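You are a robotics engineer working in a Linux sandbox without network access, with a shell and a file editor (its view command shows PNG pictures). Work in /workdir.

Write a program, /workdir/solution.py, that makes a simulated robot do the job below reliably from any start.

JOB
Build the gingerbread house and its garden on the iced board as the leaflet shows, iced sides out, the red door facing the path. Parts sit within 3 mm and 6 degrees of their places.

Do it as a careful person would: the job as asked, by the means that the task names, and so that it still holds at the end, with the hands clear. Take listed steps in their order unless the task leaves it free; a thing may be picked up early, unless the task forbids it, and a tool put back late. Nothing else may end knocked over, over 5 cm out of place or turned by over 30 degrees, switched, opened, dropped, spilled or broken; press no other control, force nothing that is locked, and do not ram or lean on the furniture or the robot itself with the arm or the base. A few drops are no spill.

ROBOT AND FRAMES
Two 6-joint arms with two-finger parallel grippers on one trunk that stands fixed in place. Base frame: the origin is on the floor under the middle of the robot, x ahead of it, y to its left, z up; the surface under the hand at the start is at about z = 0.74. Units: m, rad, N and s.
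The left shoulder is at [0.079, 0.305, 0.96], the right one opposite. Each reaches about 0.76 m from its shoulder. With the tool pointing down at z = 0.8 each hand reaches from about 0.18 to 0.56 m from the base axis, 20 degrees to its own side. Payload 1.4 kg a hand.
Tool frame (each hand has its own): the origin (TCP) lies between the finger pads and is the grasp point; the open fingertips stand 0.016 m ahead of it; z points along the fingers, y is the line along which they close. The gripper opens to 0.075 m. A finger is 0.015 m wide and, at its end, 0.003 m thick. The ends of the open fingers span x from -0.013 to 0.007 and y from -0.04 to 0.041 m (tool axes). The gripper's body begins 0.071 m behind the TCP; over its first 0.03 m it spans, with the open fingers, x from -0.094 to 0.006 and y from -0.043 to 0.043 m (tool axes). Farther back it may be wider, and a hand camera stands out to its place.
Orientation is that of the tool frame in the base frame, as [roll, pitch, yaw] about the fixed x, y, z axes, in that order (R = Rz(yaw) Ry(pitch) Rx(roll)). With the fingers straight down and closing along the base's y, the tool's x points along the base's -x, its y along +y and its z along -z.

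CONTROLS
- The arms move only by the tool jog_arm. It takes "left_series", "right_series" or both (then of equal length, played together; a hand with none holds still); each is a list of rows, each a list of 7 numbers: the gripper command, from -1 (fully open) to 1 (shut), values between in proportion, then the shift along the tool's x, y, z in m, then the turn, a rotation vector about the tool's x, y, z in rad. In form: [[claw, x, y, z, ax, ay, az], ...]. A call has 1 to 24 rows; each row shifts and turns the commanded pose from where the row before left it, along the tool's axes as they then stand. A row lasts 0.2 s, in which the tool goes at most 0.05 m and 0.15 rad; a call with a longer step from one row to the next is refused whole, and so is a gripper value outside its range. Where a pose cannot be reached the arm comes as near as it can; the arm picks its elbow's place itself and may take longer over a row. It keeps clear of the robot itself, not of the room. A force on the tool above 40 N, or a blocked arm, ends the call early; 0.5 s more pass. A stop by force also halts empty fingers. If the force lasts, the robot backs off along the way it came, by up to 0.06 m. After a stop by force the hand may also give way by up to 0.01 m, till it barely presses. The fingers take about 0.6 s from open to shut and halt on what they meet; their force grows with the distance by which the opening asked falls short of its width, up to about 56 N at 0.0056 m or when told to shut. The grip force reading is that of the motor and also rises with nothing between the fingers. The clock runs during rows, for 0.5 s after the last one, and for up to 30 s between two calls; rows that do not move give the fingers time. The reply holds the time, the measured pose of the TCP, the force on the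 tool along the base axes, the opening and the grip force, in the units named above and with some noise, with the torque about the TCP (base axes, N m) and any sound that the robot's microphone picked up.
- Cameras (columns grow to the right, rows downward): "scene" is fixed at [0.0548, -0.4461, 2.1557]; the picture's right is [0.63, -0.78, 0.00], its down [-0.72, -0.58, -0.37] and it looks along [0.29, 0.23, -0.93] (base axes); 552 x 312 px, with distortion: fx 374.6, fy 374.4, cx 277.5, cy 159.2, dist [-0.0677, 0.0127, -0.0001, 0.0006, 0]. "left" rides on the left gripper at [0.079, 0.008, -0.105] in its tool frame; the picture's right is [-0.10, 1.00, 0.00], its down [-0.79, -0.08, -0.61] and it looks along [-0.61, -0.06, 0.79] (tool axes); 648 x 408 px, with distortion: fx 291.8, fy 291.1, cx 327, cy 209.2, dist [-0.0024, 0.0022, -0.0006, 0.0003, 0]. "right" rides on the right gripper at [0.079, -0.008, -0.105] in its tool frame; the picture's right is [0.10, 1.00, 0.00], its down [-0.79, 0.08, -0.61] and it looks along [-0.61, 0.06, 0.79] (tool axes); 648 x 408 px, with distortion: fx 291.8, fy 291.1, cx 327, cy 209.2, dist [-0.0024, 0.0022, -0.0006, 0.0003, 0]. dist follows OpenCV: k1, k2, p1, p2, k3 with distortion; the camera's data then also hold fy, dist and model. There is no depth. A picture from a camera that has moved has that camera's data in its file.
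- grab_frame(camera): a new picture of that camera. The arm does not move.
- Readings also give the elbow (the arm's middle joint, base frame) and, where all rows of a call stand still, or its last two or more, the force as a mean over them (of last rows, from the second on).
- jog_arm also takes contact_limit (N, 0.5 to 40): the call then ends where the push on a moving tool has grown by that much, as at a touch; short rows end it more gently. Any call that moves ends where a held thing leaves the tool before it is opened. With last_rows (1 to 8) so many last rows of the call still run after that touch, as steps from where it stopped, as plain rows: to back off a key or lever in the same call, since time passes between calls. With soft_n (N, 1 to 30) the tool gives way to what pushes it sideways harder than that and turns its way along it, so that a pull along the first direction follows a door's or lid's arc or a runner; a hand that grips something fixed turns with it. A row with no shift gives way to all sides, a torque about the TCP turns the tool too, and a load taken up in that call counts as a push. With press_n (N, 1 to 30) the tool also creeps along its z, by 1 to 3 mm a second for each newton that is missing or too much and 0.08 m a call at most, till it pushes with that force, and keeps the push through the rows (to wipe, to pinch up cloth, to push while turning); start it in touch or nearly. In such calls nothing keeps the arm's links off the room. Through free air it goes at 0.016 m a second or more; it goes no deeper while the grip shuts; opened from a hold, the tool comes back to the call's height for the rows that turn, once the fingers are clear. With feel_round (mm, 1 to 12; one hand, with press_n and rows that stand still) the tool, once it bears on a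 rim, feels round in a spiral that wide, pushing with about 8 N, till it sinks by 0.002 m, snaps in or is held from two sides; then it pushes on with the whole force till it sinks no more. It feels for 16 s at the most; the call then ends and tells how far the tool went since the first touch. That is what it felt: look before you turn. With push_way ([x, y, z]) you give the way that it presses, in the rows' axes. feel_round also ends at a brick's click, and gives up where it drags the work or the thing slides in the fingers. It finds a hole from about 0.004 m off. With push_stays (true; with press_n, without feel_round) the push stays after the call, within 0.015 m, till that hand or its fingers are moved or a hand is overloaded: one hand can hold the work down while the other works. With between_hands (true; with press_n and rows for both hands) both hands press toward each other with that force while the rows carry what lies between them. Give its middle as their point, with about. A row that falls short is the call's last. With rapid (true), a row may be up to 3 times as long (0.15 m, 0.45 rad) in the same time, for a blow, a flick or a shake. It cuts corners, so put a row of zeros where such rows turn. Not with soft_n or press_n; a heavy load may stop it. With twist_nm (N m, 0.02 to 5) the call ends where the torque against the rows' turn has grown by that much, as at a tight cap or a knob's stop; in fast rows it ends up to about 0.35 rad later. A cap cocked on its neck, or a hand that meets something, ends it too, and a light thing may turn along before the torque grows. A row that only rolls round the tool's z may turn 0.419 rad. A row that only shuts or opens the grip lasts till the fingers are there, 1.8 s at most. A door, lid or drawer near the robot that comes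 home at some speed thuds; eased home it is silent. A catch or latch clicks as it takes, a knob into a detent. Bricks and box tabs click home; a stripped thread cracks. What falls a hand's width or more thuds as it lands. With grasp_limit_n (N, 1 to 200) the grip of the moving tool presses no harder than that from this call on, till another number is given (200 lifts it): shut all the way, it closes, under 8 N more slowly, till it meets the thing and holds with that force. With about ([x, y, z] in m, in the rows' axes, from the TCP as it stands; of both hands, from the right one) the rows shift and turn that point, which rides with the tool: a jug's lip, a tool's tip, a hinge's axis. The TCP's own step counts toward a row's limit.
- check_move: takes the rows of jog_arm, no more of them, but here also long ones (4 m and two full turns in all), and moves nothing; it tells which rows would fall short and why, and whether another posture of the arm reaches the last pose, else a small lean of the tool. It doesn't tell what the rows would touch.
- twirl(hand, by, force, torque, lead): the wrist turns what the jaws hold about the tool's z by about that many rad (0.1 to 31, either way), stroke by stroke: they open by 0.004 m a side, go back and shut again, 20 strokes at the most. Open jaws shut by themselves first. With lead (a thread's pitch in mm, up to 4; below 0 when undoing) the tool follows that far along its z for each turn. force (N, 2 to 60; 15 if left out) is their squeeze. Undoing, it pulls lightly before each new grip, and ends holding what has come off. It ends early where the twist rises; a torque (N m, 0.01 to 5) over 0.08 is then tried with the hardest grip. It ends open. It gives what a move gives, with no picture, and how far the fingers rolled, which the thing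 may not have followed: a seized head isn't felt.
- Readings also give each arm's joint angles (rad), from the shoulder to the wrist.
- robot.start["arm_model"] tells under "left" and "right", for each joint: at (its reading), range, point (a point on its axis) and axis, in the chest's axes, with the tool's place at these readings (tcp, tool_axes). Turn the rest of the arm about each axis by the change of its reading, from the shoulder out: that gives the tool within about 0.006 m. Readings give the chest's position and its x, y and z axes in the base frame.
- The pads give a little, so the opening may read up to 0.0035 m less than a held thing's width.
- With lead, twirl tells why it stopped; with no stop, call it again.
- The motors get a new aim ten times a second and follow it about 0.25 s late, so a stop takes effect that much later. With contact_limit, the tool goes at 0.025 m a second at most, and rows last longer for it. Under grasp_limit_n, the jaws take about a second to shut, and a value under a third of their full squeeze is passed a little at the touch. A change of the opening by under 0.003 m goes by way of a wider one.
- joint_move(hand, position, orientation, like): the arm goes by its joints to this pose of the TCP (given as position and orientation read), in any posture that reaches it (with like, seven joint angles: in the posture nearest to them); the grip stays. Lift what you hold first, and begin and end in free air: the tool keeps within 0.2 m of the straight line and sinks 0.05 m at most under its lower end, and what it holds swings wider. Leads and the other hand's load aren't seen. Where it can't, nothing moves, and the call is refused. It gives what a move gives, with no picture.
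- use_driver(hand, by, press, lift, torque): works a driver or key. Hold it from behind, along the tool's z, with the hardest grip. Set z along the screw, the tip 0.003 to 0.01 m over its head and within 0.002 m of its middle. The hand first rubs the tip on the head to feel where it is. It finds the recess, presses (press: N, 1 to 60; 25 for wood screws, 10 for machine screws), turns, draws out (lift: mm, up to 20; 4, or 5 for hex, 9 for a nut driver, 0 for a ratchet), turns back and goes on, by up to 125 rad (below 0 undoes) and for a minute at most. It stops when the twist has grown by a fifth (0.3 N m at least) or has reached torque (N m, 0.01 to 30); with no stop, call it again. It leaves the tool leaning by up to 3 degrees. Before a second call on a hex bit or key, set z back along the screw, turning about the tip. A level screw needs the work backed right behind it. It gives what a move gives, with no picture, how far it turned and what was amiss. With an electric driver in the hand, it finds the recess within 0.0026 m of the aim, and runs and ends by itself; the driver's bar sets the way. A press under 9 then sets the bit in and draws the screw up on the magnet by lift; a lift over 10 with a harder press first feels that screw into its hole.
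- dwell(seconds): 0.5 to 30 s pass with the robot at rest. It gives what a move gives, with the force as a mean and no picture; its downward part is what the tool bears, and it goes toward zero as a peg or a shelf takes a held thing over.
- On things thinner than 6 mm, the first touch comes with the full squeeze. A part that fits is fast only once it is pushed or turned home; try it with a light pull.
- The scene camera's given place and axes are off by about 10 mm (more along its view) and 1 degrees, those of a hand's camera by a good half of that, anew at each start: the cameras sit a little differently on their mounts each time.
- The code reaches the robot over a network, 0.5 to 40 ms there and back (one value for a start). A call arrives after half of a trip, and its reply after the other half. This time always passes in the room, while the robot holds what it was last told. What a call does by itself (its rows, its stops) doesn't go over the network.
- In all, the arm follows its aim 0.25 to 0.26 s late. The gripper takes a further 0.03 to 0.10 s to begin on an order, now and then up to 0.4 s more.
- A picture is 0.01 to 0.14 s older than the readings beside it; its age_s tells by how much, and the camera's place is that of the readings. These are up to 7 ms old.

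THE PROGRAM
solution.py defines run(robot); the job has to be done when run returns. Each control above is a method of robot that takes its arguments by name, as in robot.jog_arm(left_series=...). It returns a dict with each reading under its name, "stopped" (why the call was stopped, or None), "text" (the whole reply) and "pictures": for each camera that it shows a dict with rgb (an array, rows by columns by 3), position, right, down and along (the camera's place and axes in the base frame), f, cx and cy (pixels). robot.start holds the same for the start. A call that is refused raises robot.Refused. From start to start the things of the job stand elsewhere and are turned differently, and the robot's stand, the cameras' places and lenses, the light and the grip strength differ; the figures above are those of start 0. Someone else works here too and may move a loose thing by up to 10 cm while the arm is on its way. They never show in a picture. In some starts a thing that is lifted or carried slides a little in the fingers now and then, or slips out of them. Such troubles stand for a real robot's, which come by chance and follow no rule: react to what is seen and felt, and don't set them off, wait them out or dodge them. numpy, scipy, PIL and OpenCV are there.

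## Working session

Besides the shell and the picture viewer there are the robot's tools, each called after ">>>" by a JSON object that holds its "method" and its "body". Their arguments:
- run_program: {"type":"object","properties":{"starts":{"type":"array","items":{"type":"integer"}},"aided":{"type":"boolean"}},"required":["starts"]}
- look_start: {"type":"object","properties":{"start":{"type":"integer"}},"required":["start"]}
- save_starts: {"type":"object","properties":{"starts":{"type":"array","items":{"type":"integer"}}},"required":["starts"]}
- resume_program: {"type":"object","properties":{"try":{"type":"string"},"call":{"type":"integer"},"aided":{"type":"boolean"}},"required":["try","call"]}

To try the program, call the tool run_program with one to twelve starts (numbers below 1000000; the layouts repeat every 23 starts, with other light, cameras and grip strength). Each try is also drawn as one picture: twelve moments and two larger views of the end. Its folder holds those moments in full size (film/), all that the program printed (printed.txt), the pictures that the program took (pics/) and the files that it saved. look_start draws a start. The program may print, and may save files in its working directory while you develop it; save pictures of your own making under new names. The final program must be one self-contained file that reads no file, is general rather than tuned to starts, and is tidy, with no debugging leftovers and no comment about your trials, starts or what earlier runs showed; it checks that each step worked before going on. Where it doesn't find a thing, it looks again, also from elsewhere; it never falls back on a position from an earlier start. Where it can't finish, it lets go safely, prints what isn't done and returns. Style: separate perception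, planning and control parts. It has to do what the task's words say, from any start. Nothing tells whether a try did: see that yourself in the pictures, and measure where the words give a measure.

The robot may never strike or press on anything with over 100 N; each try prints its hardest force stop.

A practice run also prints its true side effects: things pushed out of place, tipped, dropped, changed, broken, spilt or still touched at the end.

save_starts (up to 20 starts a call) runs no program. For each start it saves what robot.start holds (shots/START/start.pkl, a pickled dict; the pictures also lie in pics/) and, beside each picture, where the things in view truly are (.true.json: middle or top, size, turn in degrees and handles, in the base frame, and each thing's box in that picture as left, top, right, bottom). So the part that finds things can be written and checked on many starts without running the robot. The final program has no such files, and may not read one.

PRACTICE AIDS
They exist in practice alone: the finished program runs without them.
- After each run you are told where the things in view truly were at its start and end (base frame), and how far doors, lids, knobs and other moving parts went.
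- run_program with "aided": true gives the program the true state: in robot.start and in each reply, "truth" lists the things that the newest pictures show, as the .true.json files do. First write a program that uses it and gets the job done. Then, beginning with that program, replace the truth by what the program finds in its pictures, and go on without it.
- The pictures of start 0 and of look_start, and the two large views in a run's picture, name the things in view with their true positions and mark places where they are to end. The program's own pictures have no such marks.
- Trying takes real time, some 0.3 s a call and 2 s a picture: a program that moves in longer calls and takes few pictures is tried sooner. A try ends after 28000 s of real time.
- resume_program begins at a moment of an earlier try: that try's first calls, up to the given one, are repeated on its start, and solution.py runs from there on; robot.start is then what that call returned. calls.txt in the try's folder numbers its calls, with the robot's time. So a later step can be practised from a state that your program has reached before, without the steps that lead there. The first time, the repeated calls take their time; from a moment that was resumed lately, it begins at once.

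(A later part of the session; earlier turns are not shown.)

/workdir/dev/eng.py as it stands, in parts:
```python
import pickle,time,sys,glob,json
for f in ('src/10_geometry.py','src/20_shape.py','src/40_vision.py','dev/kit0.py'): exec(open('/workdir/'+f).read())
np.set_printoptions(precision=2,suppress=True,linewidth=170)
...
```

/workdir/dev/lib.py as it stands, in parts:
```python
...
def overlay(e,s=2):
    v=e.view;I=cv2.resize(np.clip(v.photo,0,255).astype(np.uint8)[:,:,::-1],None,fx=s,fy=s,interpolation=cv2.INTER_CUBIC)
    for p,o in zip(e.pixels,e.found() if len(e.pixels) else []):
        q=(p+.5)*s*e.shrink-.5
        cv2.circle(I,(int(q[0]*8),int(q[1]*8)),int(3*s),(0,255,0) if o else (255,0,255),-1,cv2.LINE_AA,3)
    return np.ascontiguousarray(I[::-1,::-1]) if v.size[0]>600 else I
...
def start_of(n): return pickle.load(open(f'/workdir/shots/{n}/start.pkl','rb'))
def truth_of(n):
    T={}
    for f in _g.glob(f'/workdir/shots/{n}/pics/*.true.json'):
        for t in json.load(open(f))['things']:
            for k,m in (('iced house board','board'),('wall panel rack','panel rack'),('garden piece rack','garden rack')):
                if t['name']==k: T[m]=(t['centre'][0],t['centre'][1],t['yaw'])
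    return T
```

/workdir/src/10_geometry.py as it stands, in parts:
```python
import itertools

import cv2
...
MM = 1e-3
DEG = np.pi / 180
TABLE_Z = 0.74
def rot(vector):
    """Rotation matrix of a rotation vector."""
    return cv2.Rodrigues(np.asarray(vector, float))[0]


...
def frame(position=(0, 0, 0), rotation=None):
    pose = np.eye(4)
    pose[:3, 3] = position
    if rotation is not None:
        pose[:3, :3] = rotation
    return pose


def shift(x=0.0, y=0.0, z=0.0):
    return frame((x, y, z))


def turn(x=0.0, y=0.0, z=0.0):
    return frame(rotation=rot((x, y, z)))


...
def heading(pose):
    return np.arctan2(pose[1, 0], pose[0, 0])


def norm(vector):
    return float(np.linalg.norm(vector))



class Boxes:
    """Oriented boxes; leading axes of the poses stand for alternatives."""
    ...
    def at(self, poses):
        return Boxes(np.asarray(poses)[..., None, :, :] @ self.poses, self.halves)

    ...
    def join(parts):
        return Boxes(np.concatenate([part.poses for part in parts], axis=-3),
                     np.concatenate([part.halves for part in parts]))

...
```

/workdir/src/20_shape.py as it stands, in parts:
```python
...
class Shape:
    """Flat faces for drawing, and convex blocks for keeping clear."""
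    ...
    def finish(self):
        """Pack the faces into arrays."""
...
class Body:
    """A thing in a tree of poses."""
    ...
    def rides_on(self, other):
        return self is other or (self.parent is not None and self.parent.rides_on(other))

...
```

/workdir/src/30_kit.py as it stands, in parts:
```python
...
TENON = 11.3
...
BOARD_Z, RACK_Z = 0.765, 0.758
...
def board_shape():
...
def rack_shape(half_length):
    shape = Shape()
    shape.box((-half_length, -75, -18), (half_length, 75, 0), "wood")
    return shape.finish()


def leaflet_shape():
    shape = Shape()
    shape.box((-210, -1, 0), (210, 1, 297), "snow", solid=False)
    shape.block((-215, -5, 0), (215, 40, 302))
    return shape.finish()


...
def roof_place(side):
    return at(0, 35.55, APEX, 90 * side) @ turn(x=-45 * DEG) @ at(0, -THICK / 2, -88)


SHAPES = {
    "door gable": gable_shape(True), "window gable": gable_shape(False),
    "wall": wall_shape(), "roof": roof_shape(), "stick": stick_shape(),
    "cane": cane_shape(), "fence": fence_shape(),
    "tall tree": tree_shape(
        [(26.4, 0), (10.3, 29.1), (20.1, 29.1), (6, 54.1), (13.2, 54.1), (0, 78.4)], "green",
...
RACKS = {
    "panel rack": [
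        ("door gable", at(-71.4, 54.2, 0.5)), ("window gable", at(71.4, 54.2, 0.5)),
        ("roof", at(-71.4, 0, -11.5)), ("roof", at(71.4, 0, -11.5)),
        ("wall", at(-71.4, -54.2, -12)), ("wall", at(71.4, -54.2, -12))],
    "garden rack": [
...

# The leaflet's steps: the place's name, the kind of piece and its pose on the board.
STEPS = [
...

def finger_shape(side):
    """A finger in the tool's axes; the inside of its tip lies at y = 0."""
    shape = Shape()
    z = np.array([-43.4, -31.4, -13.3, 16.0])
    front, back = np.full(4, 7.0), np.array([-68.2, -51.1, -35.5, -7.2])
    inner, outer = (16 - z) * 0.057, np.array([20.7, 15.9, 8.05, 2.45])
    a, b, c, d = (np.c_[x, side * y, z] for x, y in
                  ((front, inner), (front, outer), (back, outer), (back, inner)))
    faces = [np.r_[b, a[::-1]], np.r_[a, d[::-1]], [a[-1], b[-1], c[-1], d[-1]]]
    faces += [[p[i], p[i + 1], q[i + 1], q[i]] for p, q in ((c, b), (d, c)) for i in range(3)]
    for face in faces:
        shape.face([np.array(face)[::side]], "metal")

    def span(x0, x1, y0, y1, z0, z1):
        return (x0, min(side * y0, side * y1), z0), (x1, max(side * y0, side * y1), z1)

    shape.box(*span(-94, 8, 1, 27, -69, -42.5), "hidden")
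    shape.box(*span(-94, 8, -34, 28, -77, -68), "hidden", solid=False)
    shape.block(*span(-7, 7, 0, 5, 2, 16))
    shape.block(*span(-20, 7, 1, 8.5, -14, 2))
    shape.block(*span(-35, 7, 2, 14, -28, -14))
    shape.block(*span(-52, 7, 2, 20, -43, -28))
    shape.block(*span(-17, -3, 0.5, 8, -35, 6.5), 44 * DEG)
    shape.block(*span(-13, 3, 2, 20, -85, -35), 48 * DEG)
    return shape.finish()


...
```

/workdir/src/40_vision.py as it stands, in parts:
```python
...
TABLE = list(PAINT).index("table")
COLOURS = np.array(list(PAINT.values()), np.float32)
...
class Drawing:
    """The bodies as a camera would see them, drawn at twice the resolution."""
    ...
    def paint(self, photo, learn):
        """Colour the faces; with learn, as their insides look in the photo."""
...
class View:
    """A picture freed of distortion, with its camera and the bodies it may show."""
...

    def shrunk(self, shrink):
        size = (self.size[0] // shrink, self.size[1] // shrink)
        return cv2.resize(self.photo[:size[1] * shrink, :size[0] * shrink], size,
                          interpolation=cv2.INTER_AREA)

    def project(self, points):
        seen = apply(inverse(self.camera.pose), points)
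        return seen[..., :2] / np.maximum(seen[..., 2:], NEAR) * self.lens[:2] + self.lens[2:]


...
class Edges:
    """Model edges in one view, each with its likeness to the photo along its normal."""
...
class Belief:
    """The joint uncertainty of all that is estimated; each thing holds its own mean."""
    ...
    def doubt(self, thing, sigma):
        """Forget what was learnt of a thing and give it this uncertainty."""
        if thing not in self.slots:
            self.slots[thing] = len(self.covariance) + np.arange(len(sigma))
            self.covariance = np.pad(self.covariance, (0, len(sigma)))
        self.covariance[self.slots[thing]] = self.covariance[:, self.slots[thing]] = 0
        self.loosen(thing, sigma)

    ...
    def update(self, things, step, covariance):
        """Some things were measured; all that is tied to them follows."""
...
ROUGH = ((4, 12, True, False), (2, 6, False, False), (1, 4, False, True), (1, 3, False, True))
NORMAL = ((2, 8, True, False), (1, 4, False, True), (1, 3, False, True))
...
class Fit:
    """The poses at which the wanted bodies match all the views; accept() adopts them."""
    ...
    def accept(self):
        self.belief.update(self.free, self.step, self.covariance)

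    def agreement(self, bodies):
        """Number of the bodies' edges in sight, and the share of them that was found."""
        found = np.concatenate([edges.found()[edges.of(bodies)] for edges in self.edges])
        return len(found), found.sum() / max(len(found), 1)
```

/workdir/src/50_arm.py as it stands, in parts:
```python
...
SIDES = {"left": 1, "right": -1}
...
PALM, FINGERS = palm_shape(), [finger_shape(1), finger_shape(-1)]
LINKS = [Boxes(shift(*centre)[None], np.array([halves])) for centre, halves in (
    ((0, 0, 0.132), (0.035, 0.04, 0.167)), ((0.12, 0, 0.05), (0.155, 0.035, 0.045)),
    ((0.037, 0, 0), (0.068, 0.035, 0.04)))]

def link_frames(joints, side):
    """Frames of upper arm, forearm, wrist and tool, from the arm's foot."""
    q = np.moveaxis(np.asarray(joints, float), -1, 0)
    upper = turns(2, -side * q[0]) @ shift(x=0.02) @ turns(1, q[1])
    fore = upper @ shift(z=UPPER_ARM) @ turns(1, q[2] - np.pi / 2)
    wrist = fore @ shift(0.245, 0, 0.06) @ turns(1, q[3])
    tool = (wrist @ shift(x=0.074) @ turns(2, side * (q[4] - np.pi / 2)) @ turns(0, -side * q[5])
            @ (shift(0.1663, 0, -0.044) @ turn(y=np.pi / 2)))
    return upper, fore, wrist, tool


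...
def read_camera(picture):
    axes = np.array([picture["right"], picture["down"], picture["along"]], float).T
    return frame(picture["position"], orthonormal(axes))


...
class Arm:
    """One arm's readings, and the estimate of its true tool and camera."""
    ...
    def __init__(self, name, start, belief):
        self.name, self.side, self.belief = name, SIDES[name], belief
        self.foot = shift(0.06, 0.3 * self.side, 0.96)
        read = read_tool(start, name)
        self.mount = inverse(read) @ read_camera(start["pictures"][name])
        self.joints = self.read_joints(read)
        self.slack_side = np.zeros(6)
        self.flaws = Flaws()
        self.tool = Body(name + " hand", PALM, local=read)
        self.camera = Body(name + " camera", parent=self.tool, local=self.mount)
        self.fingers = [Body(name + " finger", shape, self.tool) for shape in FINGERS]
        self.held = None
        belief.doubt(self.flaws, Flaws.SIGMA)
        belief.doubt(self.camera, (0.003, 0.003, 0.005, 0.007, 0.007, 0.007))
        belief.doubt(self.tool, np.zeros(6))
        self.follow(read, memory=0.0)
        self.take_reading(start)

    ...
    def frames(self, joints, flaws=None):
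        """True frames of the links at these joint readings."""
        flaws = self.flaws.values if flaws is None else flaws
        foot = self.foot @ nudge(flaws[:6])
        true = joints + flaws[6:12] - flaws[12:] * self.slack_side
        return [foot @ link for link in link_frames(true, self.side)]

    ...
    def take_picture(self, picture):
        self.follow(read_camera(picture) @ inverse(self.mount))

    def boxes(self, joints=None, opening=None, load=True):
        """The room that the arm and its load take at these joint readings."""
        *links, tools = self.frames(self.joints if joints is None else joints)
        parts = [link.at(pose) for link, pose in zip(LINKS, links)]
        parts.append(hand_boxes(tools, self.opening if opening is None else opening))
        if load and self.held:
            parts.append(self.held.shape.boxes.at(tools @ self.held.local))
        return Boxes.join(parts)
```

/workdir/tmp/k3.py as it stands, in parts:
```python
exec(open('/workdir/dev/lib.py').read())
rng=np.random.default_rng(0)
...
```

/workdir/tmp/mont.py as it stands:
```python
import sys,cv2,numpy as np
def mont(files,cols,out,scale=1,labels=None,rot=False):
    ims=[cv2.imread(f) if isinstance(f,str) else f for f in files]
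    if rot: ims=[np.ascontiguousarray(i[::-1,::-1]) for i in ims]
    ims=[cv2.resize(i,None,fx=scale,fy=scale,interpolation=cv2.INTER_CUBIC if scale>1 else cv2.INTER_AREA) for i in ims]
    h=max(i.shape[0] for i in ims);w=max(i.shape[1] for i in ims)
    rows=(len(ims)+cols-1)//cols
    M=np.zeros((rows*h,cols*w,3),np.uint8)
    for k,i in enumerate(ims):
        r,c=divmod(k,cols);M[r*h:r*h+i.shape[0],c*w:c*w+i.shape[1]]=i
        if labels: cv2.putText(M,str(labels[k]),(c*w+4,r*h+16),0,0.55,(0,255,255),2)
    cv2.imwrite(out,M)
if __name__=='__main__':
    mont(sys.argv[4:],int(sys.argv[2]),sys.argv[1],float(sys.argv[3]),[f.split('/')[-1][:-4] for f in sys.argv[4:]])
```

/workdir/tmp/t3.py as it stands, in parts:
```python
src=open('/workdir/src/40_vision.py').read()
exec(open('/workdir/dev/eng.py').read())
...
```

View /workdir/tmp/a.png

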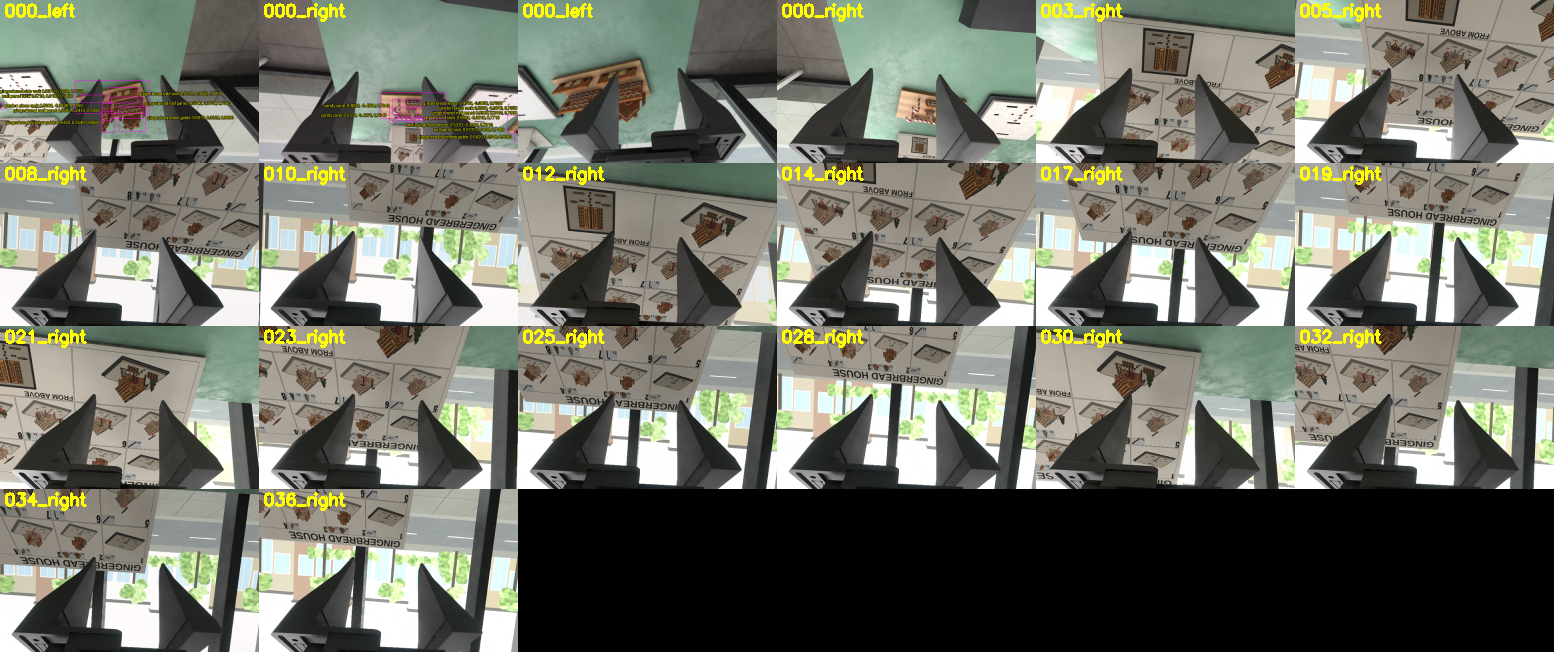

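```bash
cd /workdir; python3 - <<'E'
import cv2,numpy as np,sys
sys.path.insert(0,'tmp');from mont import mont
L=[]
for n,(y0,y1,x0,x1) in (('017',(180,408,130,560)),('030',(150,360,150,450)),('003',(170,380,80,400))):
    I=cv2.imread(f'runs/004_start2/pics/{n}_right.png')[::-1,::-1][y0:y1,x0:x1]
    L.append(cv2.resize(cv2.convertScaleAbs(I,alpha=1.6),None,fx=3 if n=='017' else 2,fy=3 if n=='017' else 2,interpolation=cv2.INTER_CUBIC))
B=np.hstack([L[1],L[2]]);W=max(B.shape[1],L[0].shape[1])
p=lambda I:np.pad(I,((0,0),(0,W-I.shape[1]),(0,0)))
cv2.imwrite('tmp/a.png',np.vstack([p(L[0]),p(B)]))
E
```

```text
(no output)
```

View /workdir/tmp/a.png

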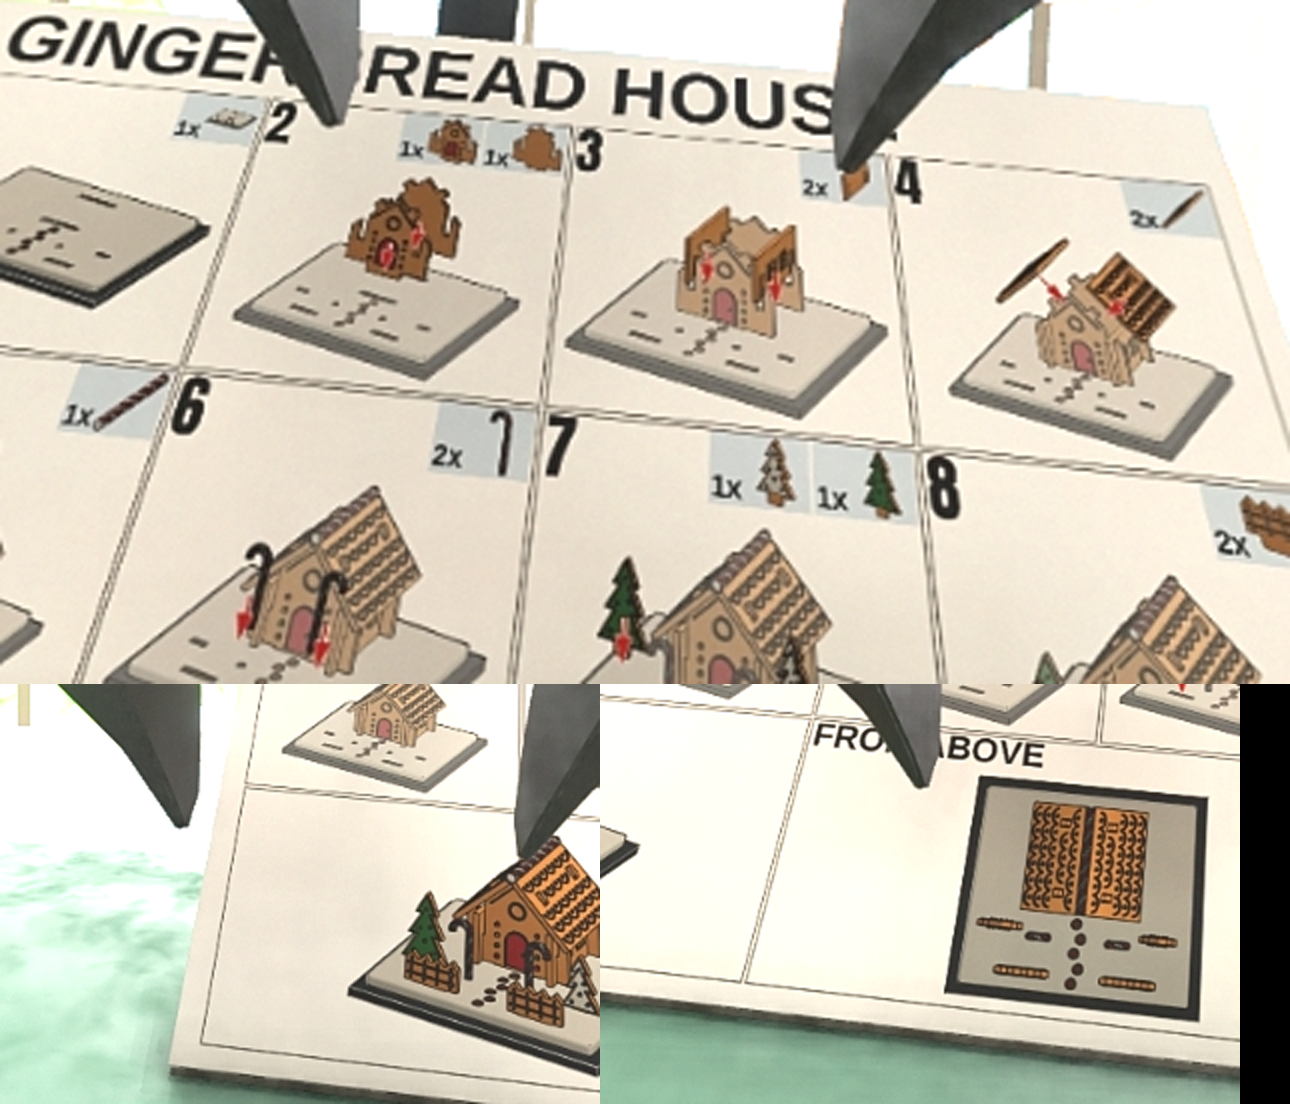

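```bash
cd /workdir; python3 - <<'E'
s=open('src/30_kit.py').read()
a=s.index('# The leaflet\'s steps');b=s.index('def finger_shape')
s=s[:a]+'''
class Place:
    """Where a piece goes on the board, and the straight way by which it gets there."""

    def __init__(self, name, kind, pose, way=(0, 0, 1), depth=TENON):
        self.name, self.kind, self.pose = name, kind, pose
        self.way, self.depth = np.array(way) / norm(way), depth * MM
        self.piece = None

    def poses(self):
        """All poses of the piece that look alike."""
        if self.kind != "stick":
            return self.pose[None]
        return np.array([self.pose @ turn(z=flip) @ turn(x=roll * DEG)
                         for flip in (0, np.pi) for roll in range(0, 360, 30)])


def leaflet_steps():
    return [
        Place("back gable", "window gable", at(0, 75.8, 0, 180)),
        Place("front gable", "door gable", at(0, -4.7)),
        Place("left wall", "wall", at(-42.25, 35.55, 0, -90), depth=71),
        Place("right wall", "wall", at(42.25, 35.55, 0, 90), depth=71),
        Place("left roof", "roof", roof_place(-1), (-1, 0, 1)),
        Place("right roof", "roof", roof_place(1), (1, 0, 1)),
        Place("ridge", "stick", at(0, 35.55, 115, 90), depth=3),
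        Place("left cane", "cane", at(-34.25, -54.05, 0, 180)),
        Place("right cane", "cane", at(34.25, -54.05)),
        Place("left tree", "tall tree", at(-88.6, -45)),
        Place("right tree", "small tree", at(88.6, -45)),
        Place("left fence", "fence", at(-58.25, -92.3)),
        Place("right fence", "fence", at(58.25, -92.3))]


'''+s[b:]
s+='''

def hidden_box(low, high):
    shape = Shape()
    shape.box(low, high, "hidden")
    return shape.finish()
'''
open('src/30_kit.py','w').write(s)
s=open('src/50_arm.py').read()
a=s.index('LINKS = [');b=s.index('def link_frames')
s=s[:a]+'''LINKS = [hidden_box((-35, -40, -35), (35, 40, 299)), hidden_box((-35, -35, 5), (275, 35, 95)),
         hidden_box((-31, -35, -40), (105, 35, 40))]


'''+s[b:]
s=s.replace("link.at(pose) for link, pose in zip(LINKS, links)","link.boxes.at(pose) for link, pose in zip(LINKS, links)")
s=s.replace('''        self.held = None
''','''        self.links = [Body(name + " link", shape) for shape in LINKS]
        self.held = None
''')
s=s.replace('''    def boxes(self, joints''','''    def bodies(self, joints=None):
        for link, pose in zip(self.links, self.frames(self.joints if joints is None else joints)):
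            link.local = pose
        return [self.tool] + self.fingers + self.links

    def boxes(self, joints''')
open('src/50_arm.py','w').write(s)
s=open('src/40_vision.py').read()
s=s.replace('''    def shrunk(self, shrink):''','''    def but(self, **changes):
        view = copy.copy(self)
        vars(view).update(changes)
        return view

    def shrunk(self, shrink):''')
s+='''

class Ground:
    """A view spread out over the table, for finding things that lie anywhere on it."""

    LOW, HIGH = np.array([0.1, -0.8]), np.array([0.95, 0.8])

    def __init__(self, view, cell):
        self.view, self.cell = view, cell
        grid = self.grid(self.LOW, self.HIGH)
        pixels = view.project(grid).astype(np.float32)
        free = (Drawing(view, 1).faces[::2, ::2] == 0).astype(np.uint8)
        self.valid = cv2.remap(cv2.erode(free, np.ones((5, 5))), pixels, None,
                               cv2.INTER_NEAREST).astype(np.float32)
        colours = self.features(view.photo, pixels)
        greens = colours[(self.valid > 0) & (colours[..., 0] < -0.12)]
        table = np.median(greens, axis=0) if len(greens) else 0
        self.colours = (colours - table).astype(np.float32) * self.valid[..., None]

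    def grid(self, low, high):
        x, y = np.meshgrid(*(np.arange(a, b, self.cell) for a, b in zip(low, high)))
        return np.stack([x, y, np.full(x.shape, TABLE_Z + 0.015)], axis=-1)

    @staticmethod
    def features(picture, pixels):
        flat = cv2.remap(picture, pixels, None, cv2.INTER_LINEAR, borderMode=cv2.BORDER_REPLICATE)
        red, green, blue = np.moveaxis(np.log(cv2.GaussianBlur(flat, (0, 0), 1.0).clip(0) + 25), -1, 0)
        return np.stack([red - green, blue - green, 0.2 * (red + green)], axis=-1)

    def likeness(self, body, members, radius):
        """For each cell, how like the body in its present turn the things there are."""
        middle, eye = body.pose[:3, 3], self.view.camera.pose[:3, 3]
        along = (middle - eye) / norm(middle - eye)
        right = np.cross(along, (0.01, 0, 1))
        right /= norm(right)
        camera = Body("", local=frame(eye, np.c_[right, np.cross(along, right), along]))
        focus = 45 * norm(middle - eye) / radius
        view = self.view.but(camera=camera, bodies=members, size=(128, 128),
                             lens=np.array([focus, focus, 64, 64]))
        drawing = Drawing(view, 1)
        half = int(radius / self.cell)
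        pixels = view.project(self.grid(middle[:2] - half * self.cell,
                                        middle[:2] + (half + 0.5) * self.cell)).astype(np.float32)
        pattern = self.features(drawing.paint(None, False), pixels)
        pattern -= self.features(np.tile(COLOURS[TABLE], (2, 2, 1)), pixels)
        shape = cv2.remap((drawing.faces[::2, ::2] > 0).astype(np.uint8), pixels, None, cv2.INTER_NEAREST)
        mask = cv2.dilate(shape, np.ones((9, 9))).astype(np.float32)

        def overlap(field, kernel):
            return cv2.filter2D(field, -1, kernel.astype(np.float32), borderType=cv2.BORDER_CONSTANT)

        own = np.sum(pattern ** 2, axis=2)
        product = sum(overlap(self.colours[..., c], pattern[..., c]) for c in range(3))
        return 2 * product / (overlap(np.sum(self.colours ** 2, axis=2), mask)
                              + 0.8 * overlap(self.valid, own) + 0.2 * own.sum() + 1e-6)

    def peaks(self, body, members, radius, yaws, count, within=np.inf):
        """The likeliest poses of the body, turned by one of the yaws and shifted."""
        home, scores = body.local, []
        for yaw in yaws:
            body.local = frame(home[:3, 3], rot((0, 0, yaw)) @ home[:3, :3])
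            scores.append(self.likeness(body, members, radius))
        body.local = home
        cells = self.grid(self.LOW, self.HIGH)[..., :2]
        best = np.where(np.linalg.norm(cells - home[:2, 3], axis=2) < within, np.max(scores, axis=0), 0)
        found = []
        for _ in range(count):
            cell = np.unravel_index(best.argmax(), best.shape)
            yaw = yaws[np.argmax([score[cell] for score in scores])]
            found.append((best[cell], frame(np.r_[cells[cell], home[2, 3]], rot((0, 0, yaw)) @ home[:3, :3])))
            best[np.linalg.norm(cells - cells[cell], axis=2) < 0.6 * radius] = 0
        return found

    def candidates(self, body, members, radius, yaws):
        """Search all the table, then again near each find, from where it looks different."""
        home, found = body.local, []
        for _, pose in self.peaks(body, members, radius, yaws[::2], 3):
            body.local = frame(pose[:3, 3], home[:3, :3])
            found += self.peaks(body, members, radius, yaws, 1, 0.6 * radius)
        body.local = home
        return sorted(found, key=lambda find: -find[0])
'''
open('src/40_vision.py','w').write(s)
s=open('src/10_geometry.py').read()
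s=s.replace('import itertools\n','import copy\nimport itertools\n')
open('src/10_geometry.py','w').write(s)
E
cat > src/55_world.py <<'E'


# ============================================================================
# The world: what is believed to be where, and how pictures correct it
# ============================================================================

FACING = turn(z=-90 * DEG)
FURNITURE = Boxes(np.array([shift(0.6, 0, TABLE_Z - 0.2), shift(0.0, 0, 0.7), shift(0, 0, 1.3)]),
                  np.array([(0.7, 1.2, 0.2), (0.15, 0.42, 0.11), (0.06, 0.06, 0.5)]))
ON_TABLE = np.array([0.05, 0.05, 0.0007, 0.002, 0.002, 0.12])
SEATED = np.array([0.0007, 0.0004, 0.0006, 0.012, 0.006, 0.008])


class World:
    def __init__(self, start):
        self.belief = Belief()
        self.arms = [Arm(name, start, self.belief) for name in SIDES]
        self.overhead = Body("scene camera", local=read_camera(start["pictures"]["scene"]))
        self.belief.doubt(self.overhead, (0.008, 0.008, 0.015, 0.015, 0.015, 0.015))
        self.board = Body("board", board_shape(), local=shift(0.5, 0, BOARD_Z) @ FACING)
        self.leaflet = Body("leaflet", leaflet_shape(),
                            local=shift(0.7, 0, TABLE_Z) @ FACING @ turn(x=-27 * DEG))
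        self.racks = [Body(name, rack_shape(half), local=shift(0.5, 0, RACK_Z) @ FACING)
                      for name, half in zip(RACKS, (145, 120))]
        self.pieces = [Body(kind, SHAPES[kind], rack, seat)
                       for rack in self.racks for kind, seat in RACKS[rack.name]]
        self.places = leaflet_steps()
        self.unknown = [self.board, self.leaflet] + self.racks
        for piece in self.pieces:
            self.belief.doubt(piece, SEATED)

    def other(self, arm):
        return self.arms[arm is self.arms[0]]

    def on(self, support):
        """A thing and the pieces that it carries."""
        return [support] + [piece for piece in self.pieces if piece.parent is support]

    def things(self):
        return [body for body in [self.board, self.leaflet] + self.racks + self.pieces
                if not any(body.rides_on(missing) for missing in self.unknown)]

    def bodies(self):
        return self.things() + [body for arm in self.arms for body in arm.bodies()]

    def obstacles(self, without=()):
        """All that stands on the table."""
        held = [arm.held for arm in self.arms]
        return Boxes.join([FURNITURE] + [body.shape.boxes.at(body.pose) for body in self.things()
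                                         if body not in held and body not in without])


class Eyes:
    """Takes pictures and fits the world to them."""

    def __init__(self, robot, world):
        self.robot, self.world, self.belief = robot, world, world.belief

    def view(self, arm=None):
        name = arm.name if arm else "scene"
        picture = self.robot.grab_frame(camera=name)["pictures"][name]
        if arm:
            arm.take_picture(picture)
        return View(picture, arm.camera if arm else self.world.overhead, self.world.bodies())

    def match(self, views, wanted, judged, stages, share=0.5, edges=25):
        """Fit the wanted bodies; adopt the result if the judged ones agree with the views."""
        fit = Fit(self.belief, [view.but(bodies=self.world.bodies()) for view in views], wanted, stages)
        count, found = fit.agreement(judged)
        if count >= edges and found >= share:
            fit.accept()
            return True
        return False

    def calibrate(self, arm, view):
        """Where the hand's camera sits, from the fingers that it sees."""
        return self.match([view], arm.fingers, arm.fingers, NORMAL)

    def find(self, view, body, share=0.45):
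        """Search the table for the board, the leaflet or a rack."""
        world, home = self.world, body.local
        if body not in world.unknown:
            world.unknown.append(body)
        members = world.on(body)
        body.local = frame(home[:3, 3], rot((0, 0, -np.pi / 2 - heading(home))) @ home[:3, :3])
        ground = Ground(view.but(bodies=world.bodies()), 0.005)
        radius = 0.36 if body is world.leaflet else 0.22
        world.unknown.remove(body)
        for likeness, pose in ground.candidates(body, members, radius, np.arange(-60, 61, 7.5) * DEG):
            body.local = pose
            self.belief.doubt(body, (0.05, 0.05, 0.02, 0.05, 0.1, 0.1) if body is world.leaflet else ON_TABLE)
            if likeness > 0.4 and self.match([view], members, members, ROUGH, share, 80):
                return True
        body.local = home
        world.unknown.append(body)
        return False
E
cat > tmp/k4.py <<'E'
exec(open('/workdir/dev/lib.py').read())
F0=Fit.__init__;LAST=[]
def spy(s,b,v,w,st):
    F0(s,b,v,w,st);LAST.append((s,s.agreement(w)))
Fit.__init__=spy
C0=Ground.candidates
def cs(s,*a):
    r=C0(s,*a);LAST.append([round(float(x[0]),2) for x in r]);return r
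Ground.candidates=cs
ims=[];RES={}
for n in map(int,sys.argv[2:]):
    st=start_of(n);W=World(st);E=Eyes(None,W);T=truth_of(n)
    for cam in sys.argv[1].split(','):
        arm={a.name:a for a in W.arms}.get(cam)
        v=View(st['pictures'][cam],arm.camera if arm else W.overhead,W.bodies())
        if arm: E.calibrate(arm,v);print('fingers',LAST[-1][1])
        for b in [W.board]+W.racks+([W.leaflet] if not arm else []):
            if b not in W.unknown: continue
            del LAST[:];t=time.time();ok=E.find(v,b)
            print(n,cam,b.name,ok,LAST[0],[(c,round(float(s),2)) for _,(c,s) in LAST[1:]],b.pose[:3,3],round(heading(b.pose)/DEG),T.get(b.name),'%.1f'%(time.time()-t))
        ims.append(overlay(Edges(v.but(bodies=W.bodies()),W.things(),1,3,True),1))
    RES[n]={b.name:b.pose for b in [W.board,W.leaflet]+W.racks if b not in W.unknown}
pickle.dump(RES,open('tmp/found.pkl','wb'))
mont(ims[:12],3,'tmp/a.png')
E
python3 tmp/k4.py scene 1 2 3 4 5 6 7 8 9 12 17 19
```

```text
1 scene board False [0.78, 0.77, 0.77] [(239, 0.31), (165, 0.28), (161, 0.29)] [0.5   0.    0.765] -90 None 1.3
1 scene panel rack True [0.95, 0.95, 0.79] [(142, 0.8)] [0.584 0.285 0.758] -76 (0.572, 0.31, -76.0) 1.2
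1 scene garden rack True [0.97, 0.97, 0.96] [(276, 0.77)] [ 0.533 -0.407  0.758] -87 (0.53, -0.384, -86.0) 1.3
1 scene leaflet True [0.88, 0.87, 0.84] [(184, 0.65)] [ 0.683 -0.268  0.759] -90 None 1.5
2 scene board True [0.99, 0.83, 0.79] [(304, 1.0)] [ 0.518 -0.1    0.765] -90 None 1.1
2 scene panel rack True [0.95, 0.94, 0.81] [(404, 0.67)] [0.483 0.262 0.758] -78 (0.475, 0.254, -79.0) 1.3
2 scene garden rack True [0.96, 0.67, 0.66] [(231, 0.85)] [ 0.483 -0.429  0.758] -97 (0.478, -0.435, -98.0) 1.2
2 scene leaflet True [0.88, 0.87, 0.83] [(117, 0.68)] [ 0.698 -0.336  0.74 ] -94 None 1.5
3 scene board True [0.98, 0.81, 0.79] [(245, 1.0)] [ 0.558 -0.008  0.765] -91 None 1.1
3 scene panel rack True [0.93, 0.93, 0.81] [(292, 0.46)] [0.467 0.33  0.758] -109 (0.459, 0.334, -108.0) 1.2
3 scene garden rack True [0.94, 0.94, 0.67] [(190, 0.82)] [ 0.565 -0.312  0.758] -74 (0.569, -0.307, -73.0) 1.2
3 scene leaflet True [0.83, 0.81, 0.79] [(117, 0.64)] [ 0.745 -0.106  0.744] -90 None 1.4
4 scene board True [0.94, 0.78, 0.77] [(169, 0.97)] [ 0.521 -0.173  0.765] -91 (0.505, -0.15, -90.0) 1.1
4 scene panel rack True [0.93, 0.93, 0.88] [(231, 0.6)] [0.568 0.146 0.758] -97 (0.548, 0.165, -96.0) 1.2
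4 scene garden rack True [0.93, 0.93, 0.64] [(128, 0.69)] [ 0.377 -0.475  0.758] -69 (0.37, -0.462, -69.0) 1.2
4 scene leaflet True [0.85, 0.84, 0.79] [(139, 0.79)] [ 0.717 -0.283  0.728] -92 None 1.3
5 scene board True [0.93, 0.84, 0.8] [(208, 0.95)] [0.524 0.005 0.765] -90 (0.505, 0.0, -90.0) 1.1
5 scene panel rack True [0.95, 0.95, 0.79] [(389, 0.74)] [0.539 0.371 0.758] -63 (0.522, 0.363, -62.0) 1.2
5 scene garden rack True [0.95, 0.94, 0.64] [(202, 0.86)] [ 0.558 -0.316  0.758] -102 (0.55, -0.321, -101.0) 1.2
5 scene leaflet True [0.89, 0.87, 0.85] [(130, 0.9)] [ 0.717 -0.132  0.725] -90 None 1.3
6 scene board True [0.93, 0.81, 0.81] [(187, 0.93)] [0.497 0.023 0.765] -90 (0.505, 0.0, -90.0) 1.2
6 scene panel rack True [0.97, 0.96, 0.84] [(254, 0.78)] [0.563 0.358 0.758] -70 (0.566, 0.333, -70.0) 1.2
6 scene garden rack True [0.95, 0.94, 0.67] [(172, 0.86)] [ 0.495 -0.3    0.758] -116 (0.501, -0.321, -116.0) 1.2
6 scene leaflet True [0.91, 0.89, 0.87] [(160, 0.74)] [ 0.705 -0.226  0.724] -88 None 1.4
7 scene board True [0.99, 0.81, 0.77] [(278, 1.0)] [0.561 0.035 0.765] -90 None 1.2
7 scene panel rack True [0.94, 0.94, 0.85] [(358, 0.52)] [0.556 0.363 0.758] -116 (0.553, 0.371, -116.0) 1.3
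7 scene garden rack True [0.96, 0.65, 0.65] [(237, 0.88)] [ 0.452 -0.258  0.758] -66 (0.45, -0.252, -66.0) 1.2
7 scene leaflet True [0.81, 0.81, 0.78] [(113, 0.65)] [ 0.755 -0.138  0.744] -91 None 1.4
8 scene board False [0.8, 0.78, 0.76] [(237, 0.36), (178, 0.24), (123, 0.2)] [0.5   0.    0.765] -90 (0.505, 0.0, -90.0) 1.3
8 scene panel rack True [0.94, 0.94, 0.75] [(225, 0.84)] [0.457 0.351 0.758] -85 (0.45, 0.351, -85.0) 1.3
8 scene garden rack True [0.94, 0.65, 0.64] [(302, 0.87)] [ 0.428 -0.329  0.758] -86 (0.424, -0.332, -86.0) 1.2
8 scene leaflet True [0.86, 0.84, 0.79] [(174, 0.5)] [ 0.69  -0.122  0.757] -88 None 1.4
9 scene board True [0.98, 0.8, 0.77] [(253, 1.0)] [0.524 0.013 0.765] -91 None 1.3
9 scene panel rack True [0.96, 0.95, 0.84] [(278, 0.76)] [0.621 0.363 0.758] -81 (0.598, 0.347, -80.0) 1.4
9 scene garden rack True [0.96, 0.95, 0.67] [(167, 0.8)] [ 0.495 -0.293  0.758] -77 (0.483, -0.31, -76.0) 1.4
9 scene leaflet True [0.89, 0.87, 0.84] [(153, 0.61)] [ 0.692 -0.223  0.723] -88 None 1.4
12 scene board True [0.98, 0.8, 0.77] [(310, 1.0)] [ 0.522 -0.07   0.765] -90 None 1.2
12 scene panel rack True [0.96, 0.95, 0.76] [(371, 0.76)] [0.384 0.266 0.758] -74 (0.375, 0.277, -74.0) 1.3
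12 scene garden rack True [0.94, 0.93, 0.71] [(282, 0.85)] [ 0.572 -0.376  0.758] -95 (0.561, -0.37, -95.0) 1.2
12 scene leaflet True [0.88, 0.87, 0.86] [(212, 0.45), (194, 0.23), (195, 0.61)] [ 0.695 -0.335  0.723] -87 None 1.6
17 scene board True [0.92, 0.81, 0.8] [(123, 1.0)] [ 0.566 -0.102  0.765] -91 None 1.2
17 scene panel rack True [0.98, 0.97, 0.81] [(246, 0.85)] [0.54  0.224 0.758] -76 (0.524, 0.226, -74.0) 1.3
17 scene garden rack True [0.91, 0.91, 0.67] [(210, 0.64)] [ 0.55  -0.389  0.758] -105 (0.545, -0.39, -104.0) 1.2
17 scene leaflet True [0.87, 0.87, 0.84] [(192, 0.51)] [ 0.707 -0.332  0.754] -94 None 1.4
19 scene board True [0.93, 0.8, 0.77] [(118, 1.0)] [ 0.538 -0.046  0.765] -90 (0.555, -0.05, -90.0) 1.1
19 scene panel rack True [0.94, 0.94, 0.8] [(266, 0.46)] [0.395 0.278 0.758] -106 (0.405, 0.27, -105.0) 1.1
19 scene garden rack True [0.95, 0.95, 0.67] [(163, 0.87)] [ 0.509 -0.376  0.758] -94 (0.522, -0.383, -94.0) 1.1
19 scene leaflet False [0.86, 0.85, 0.85] [(134, 0.36), (137, 0.36), (133, 0.31)] [0.7  0.   0.74] -90 None 1.5
```

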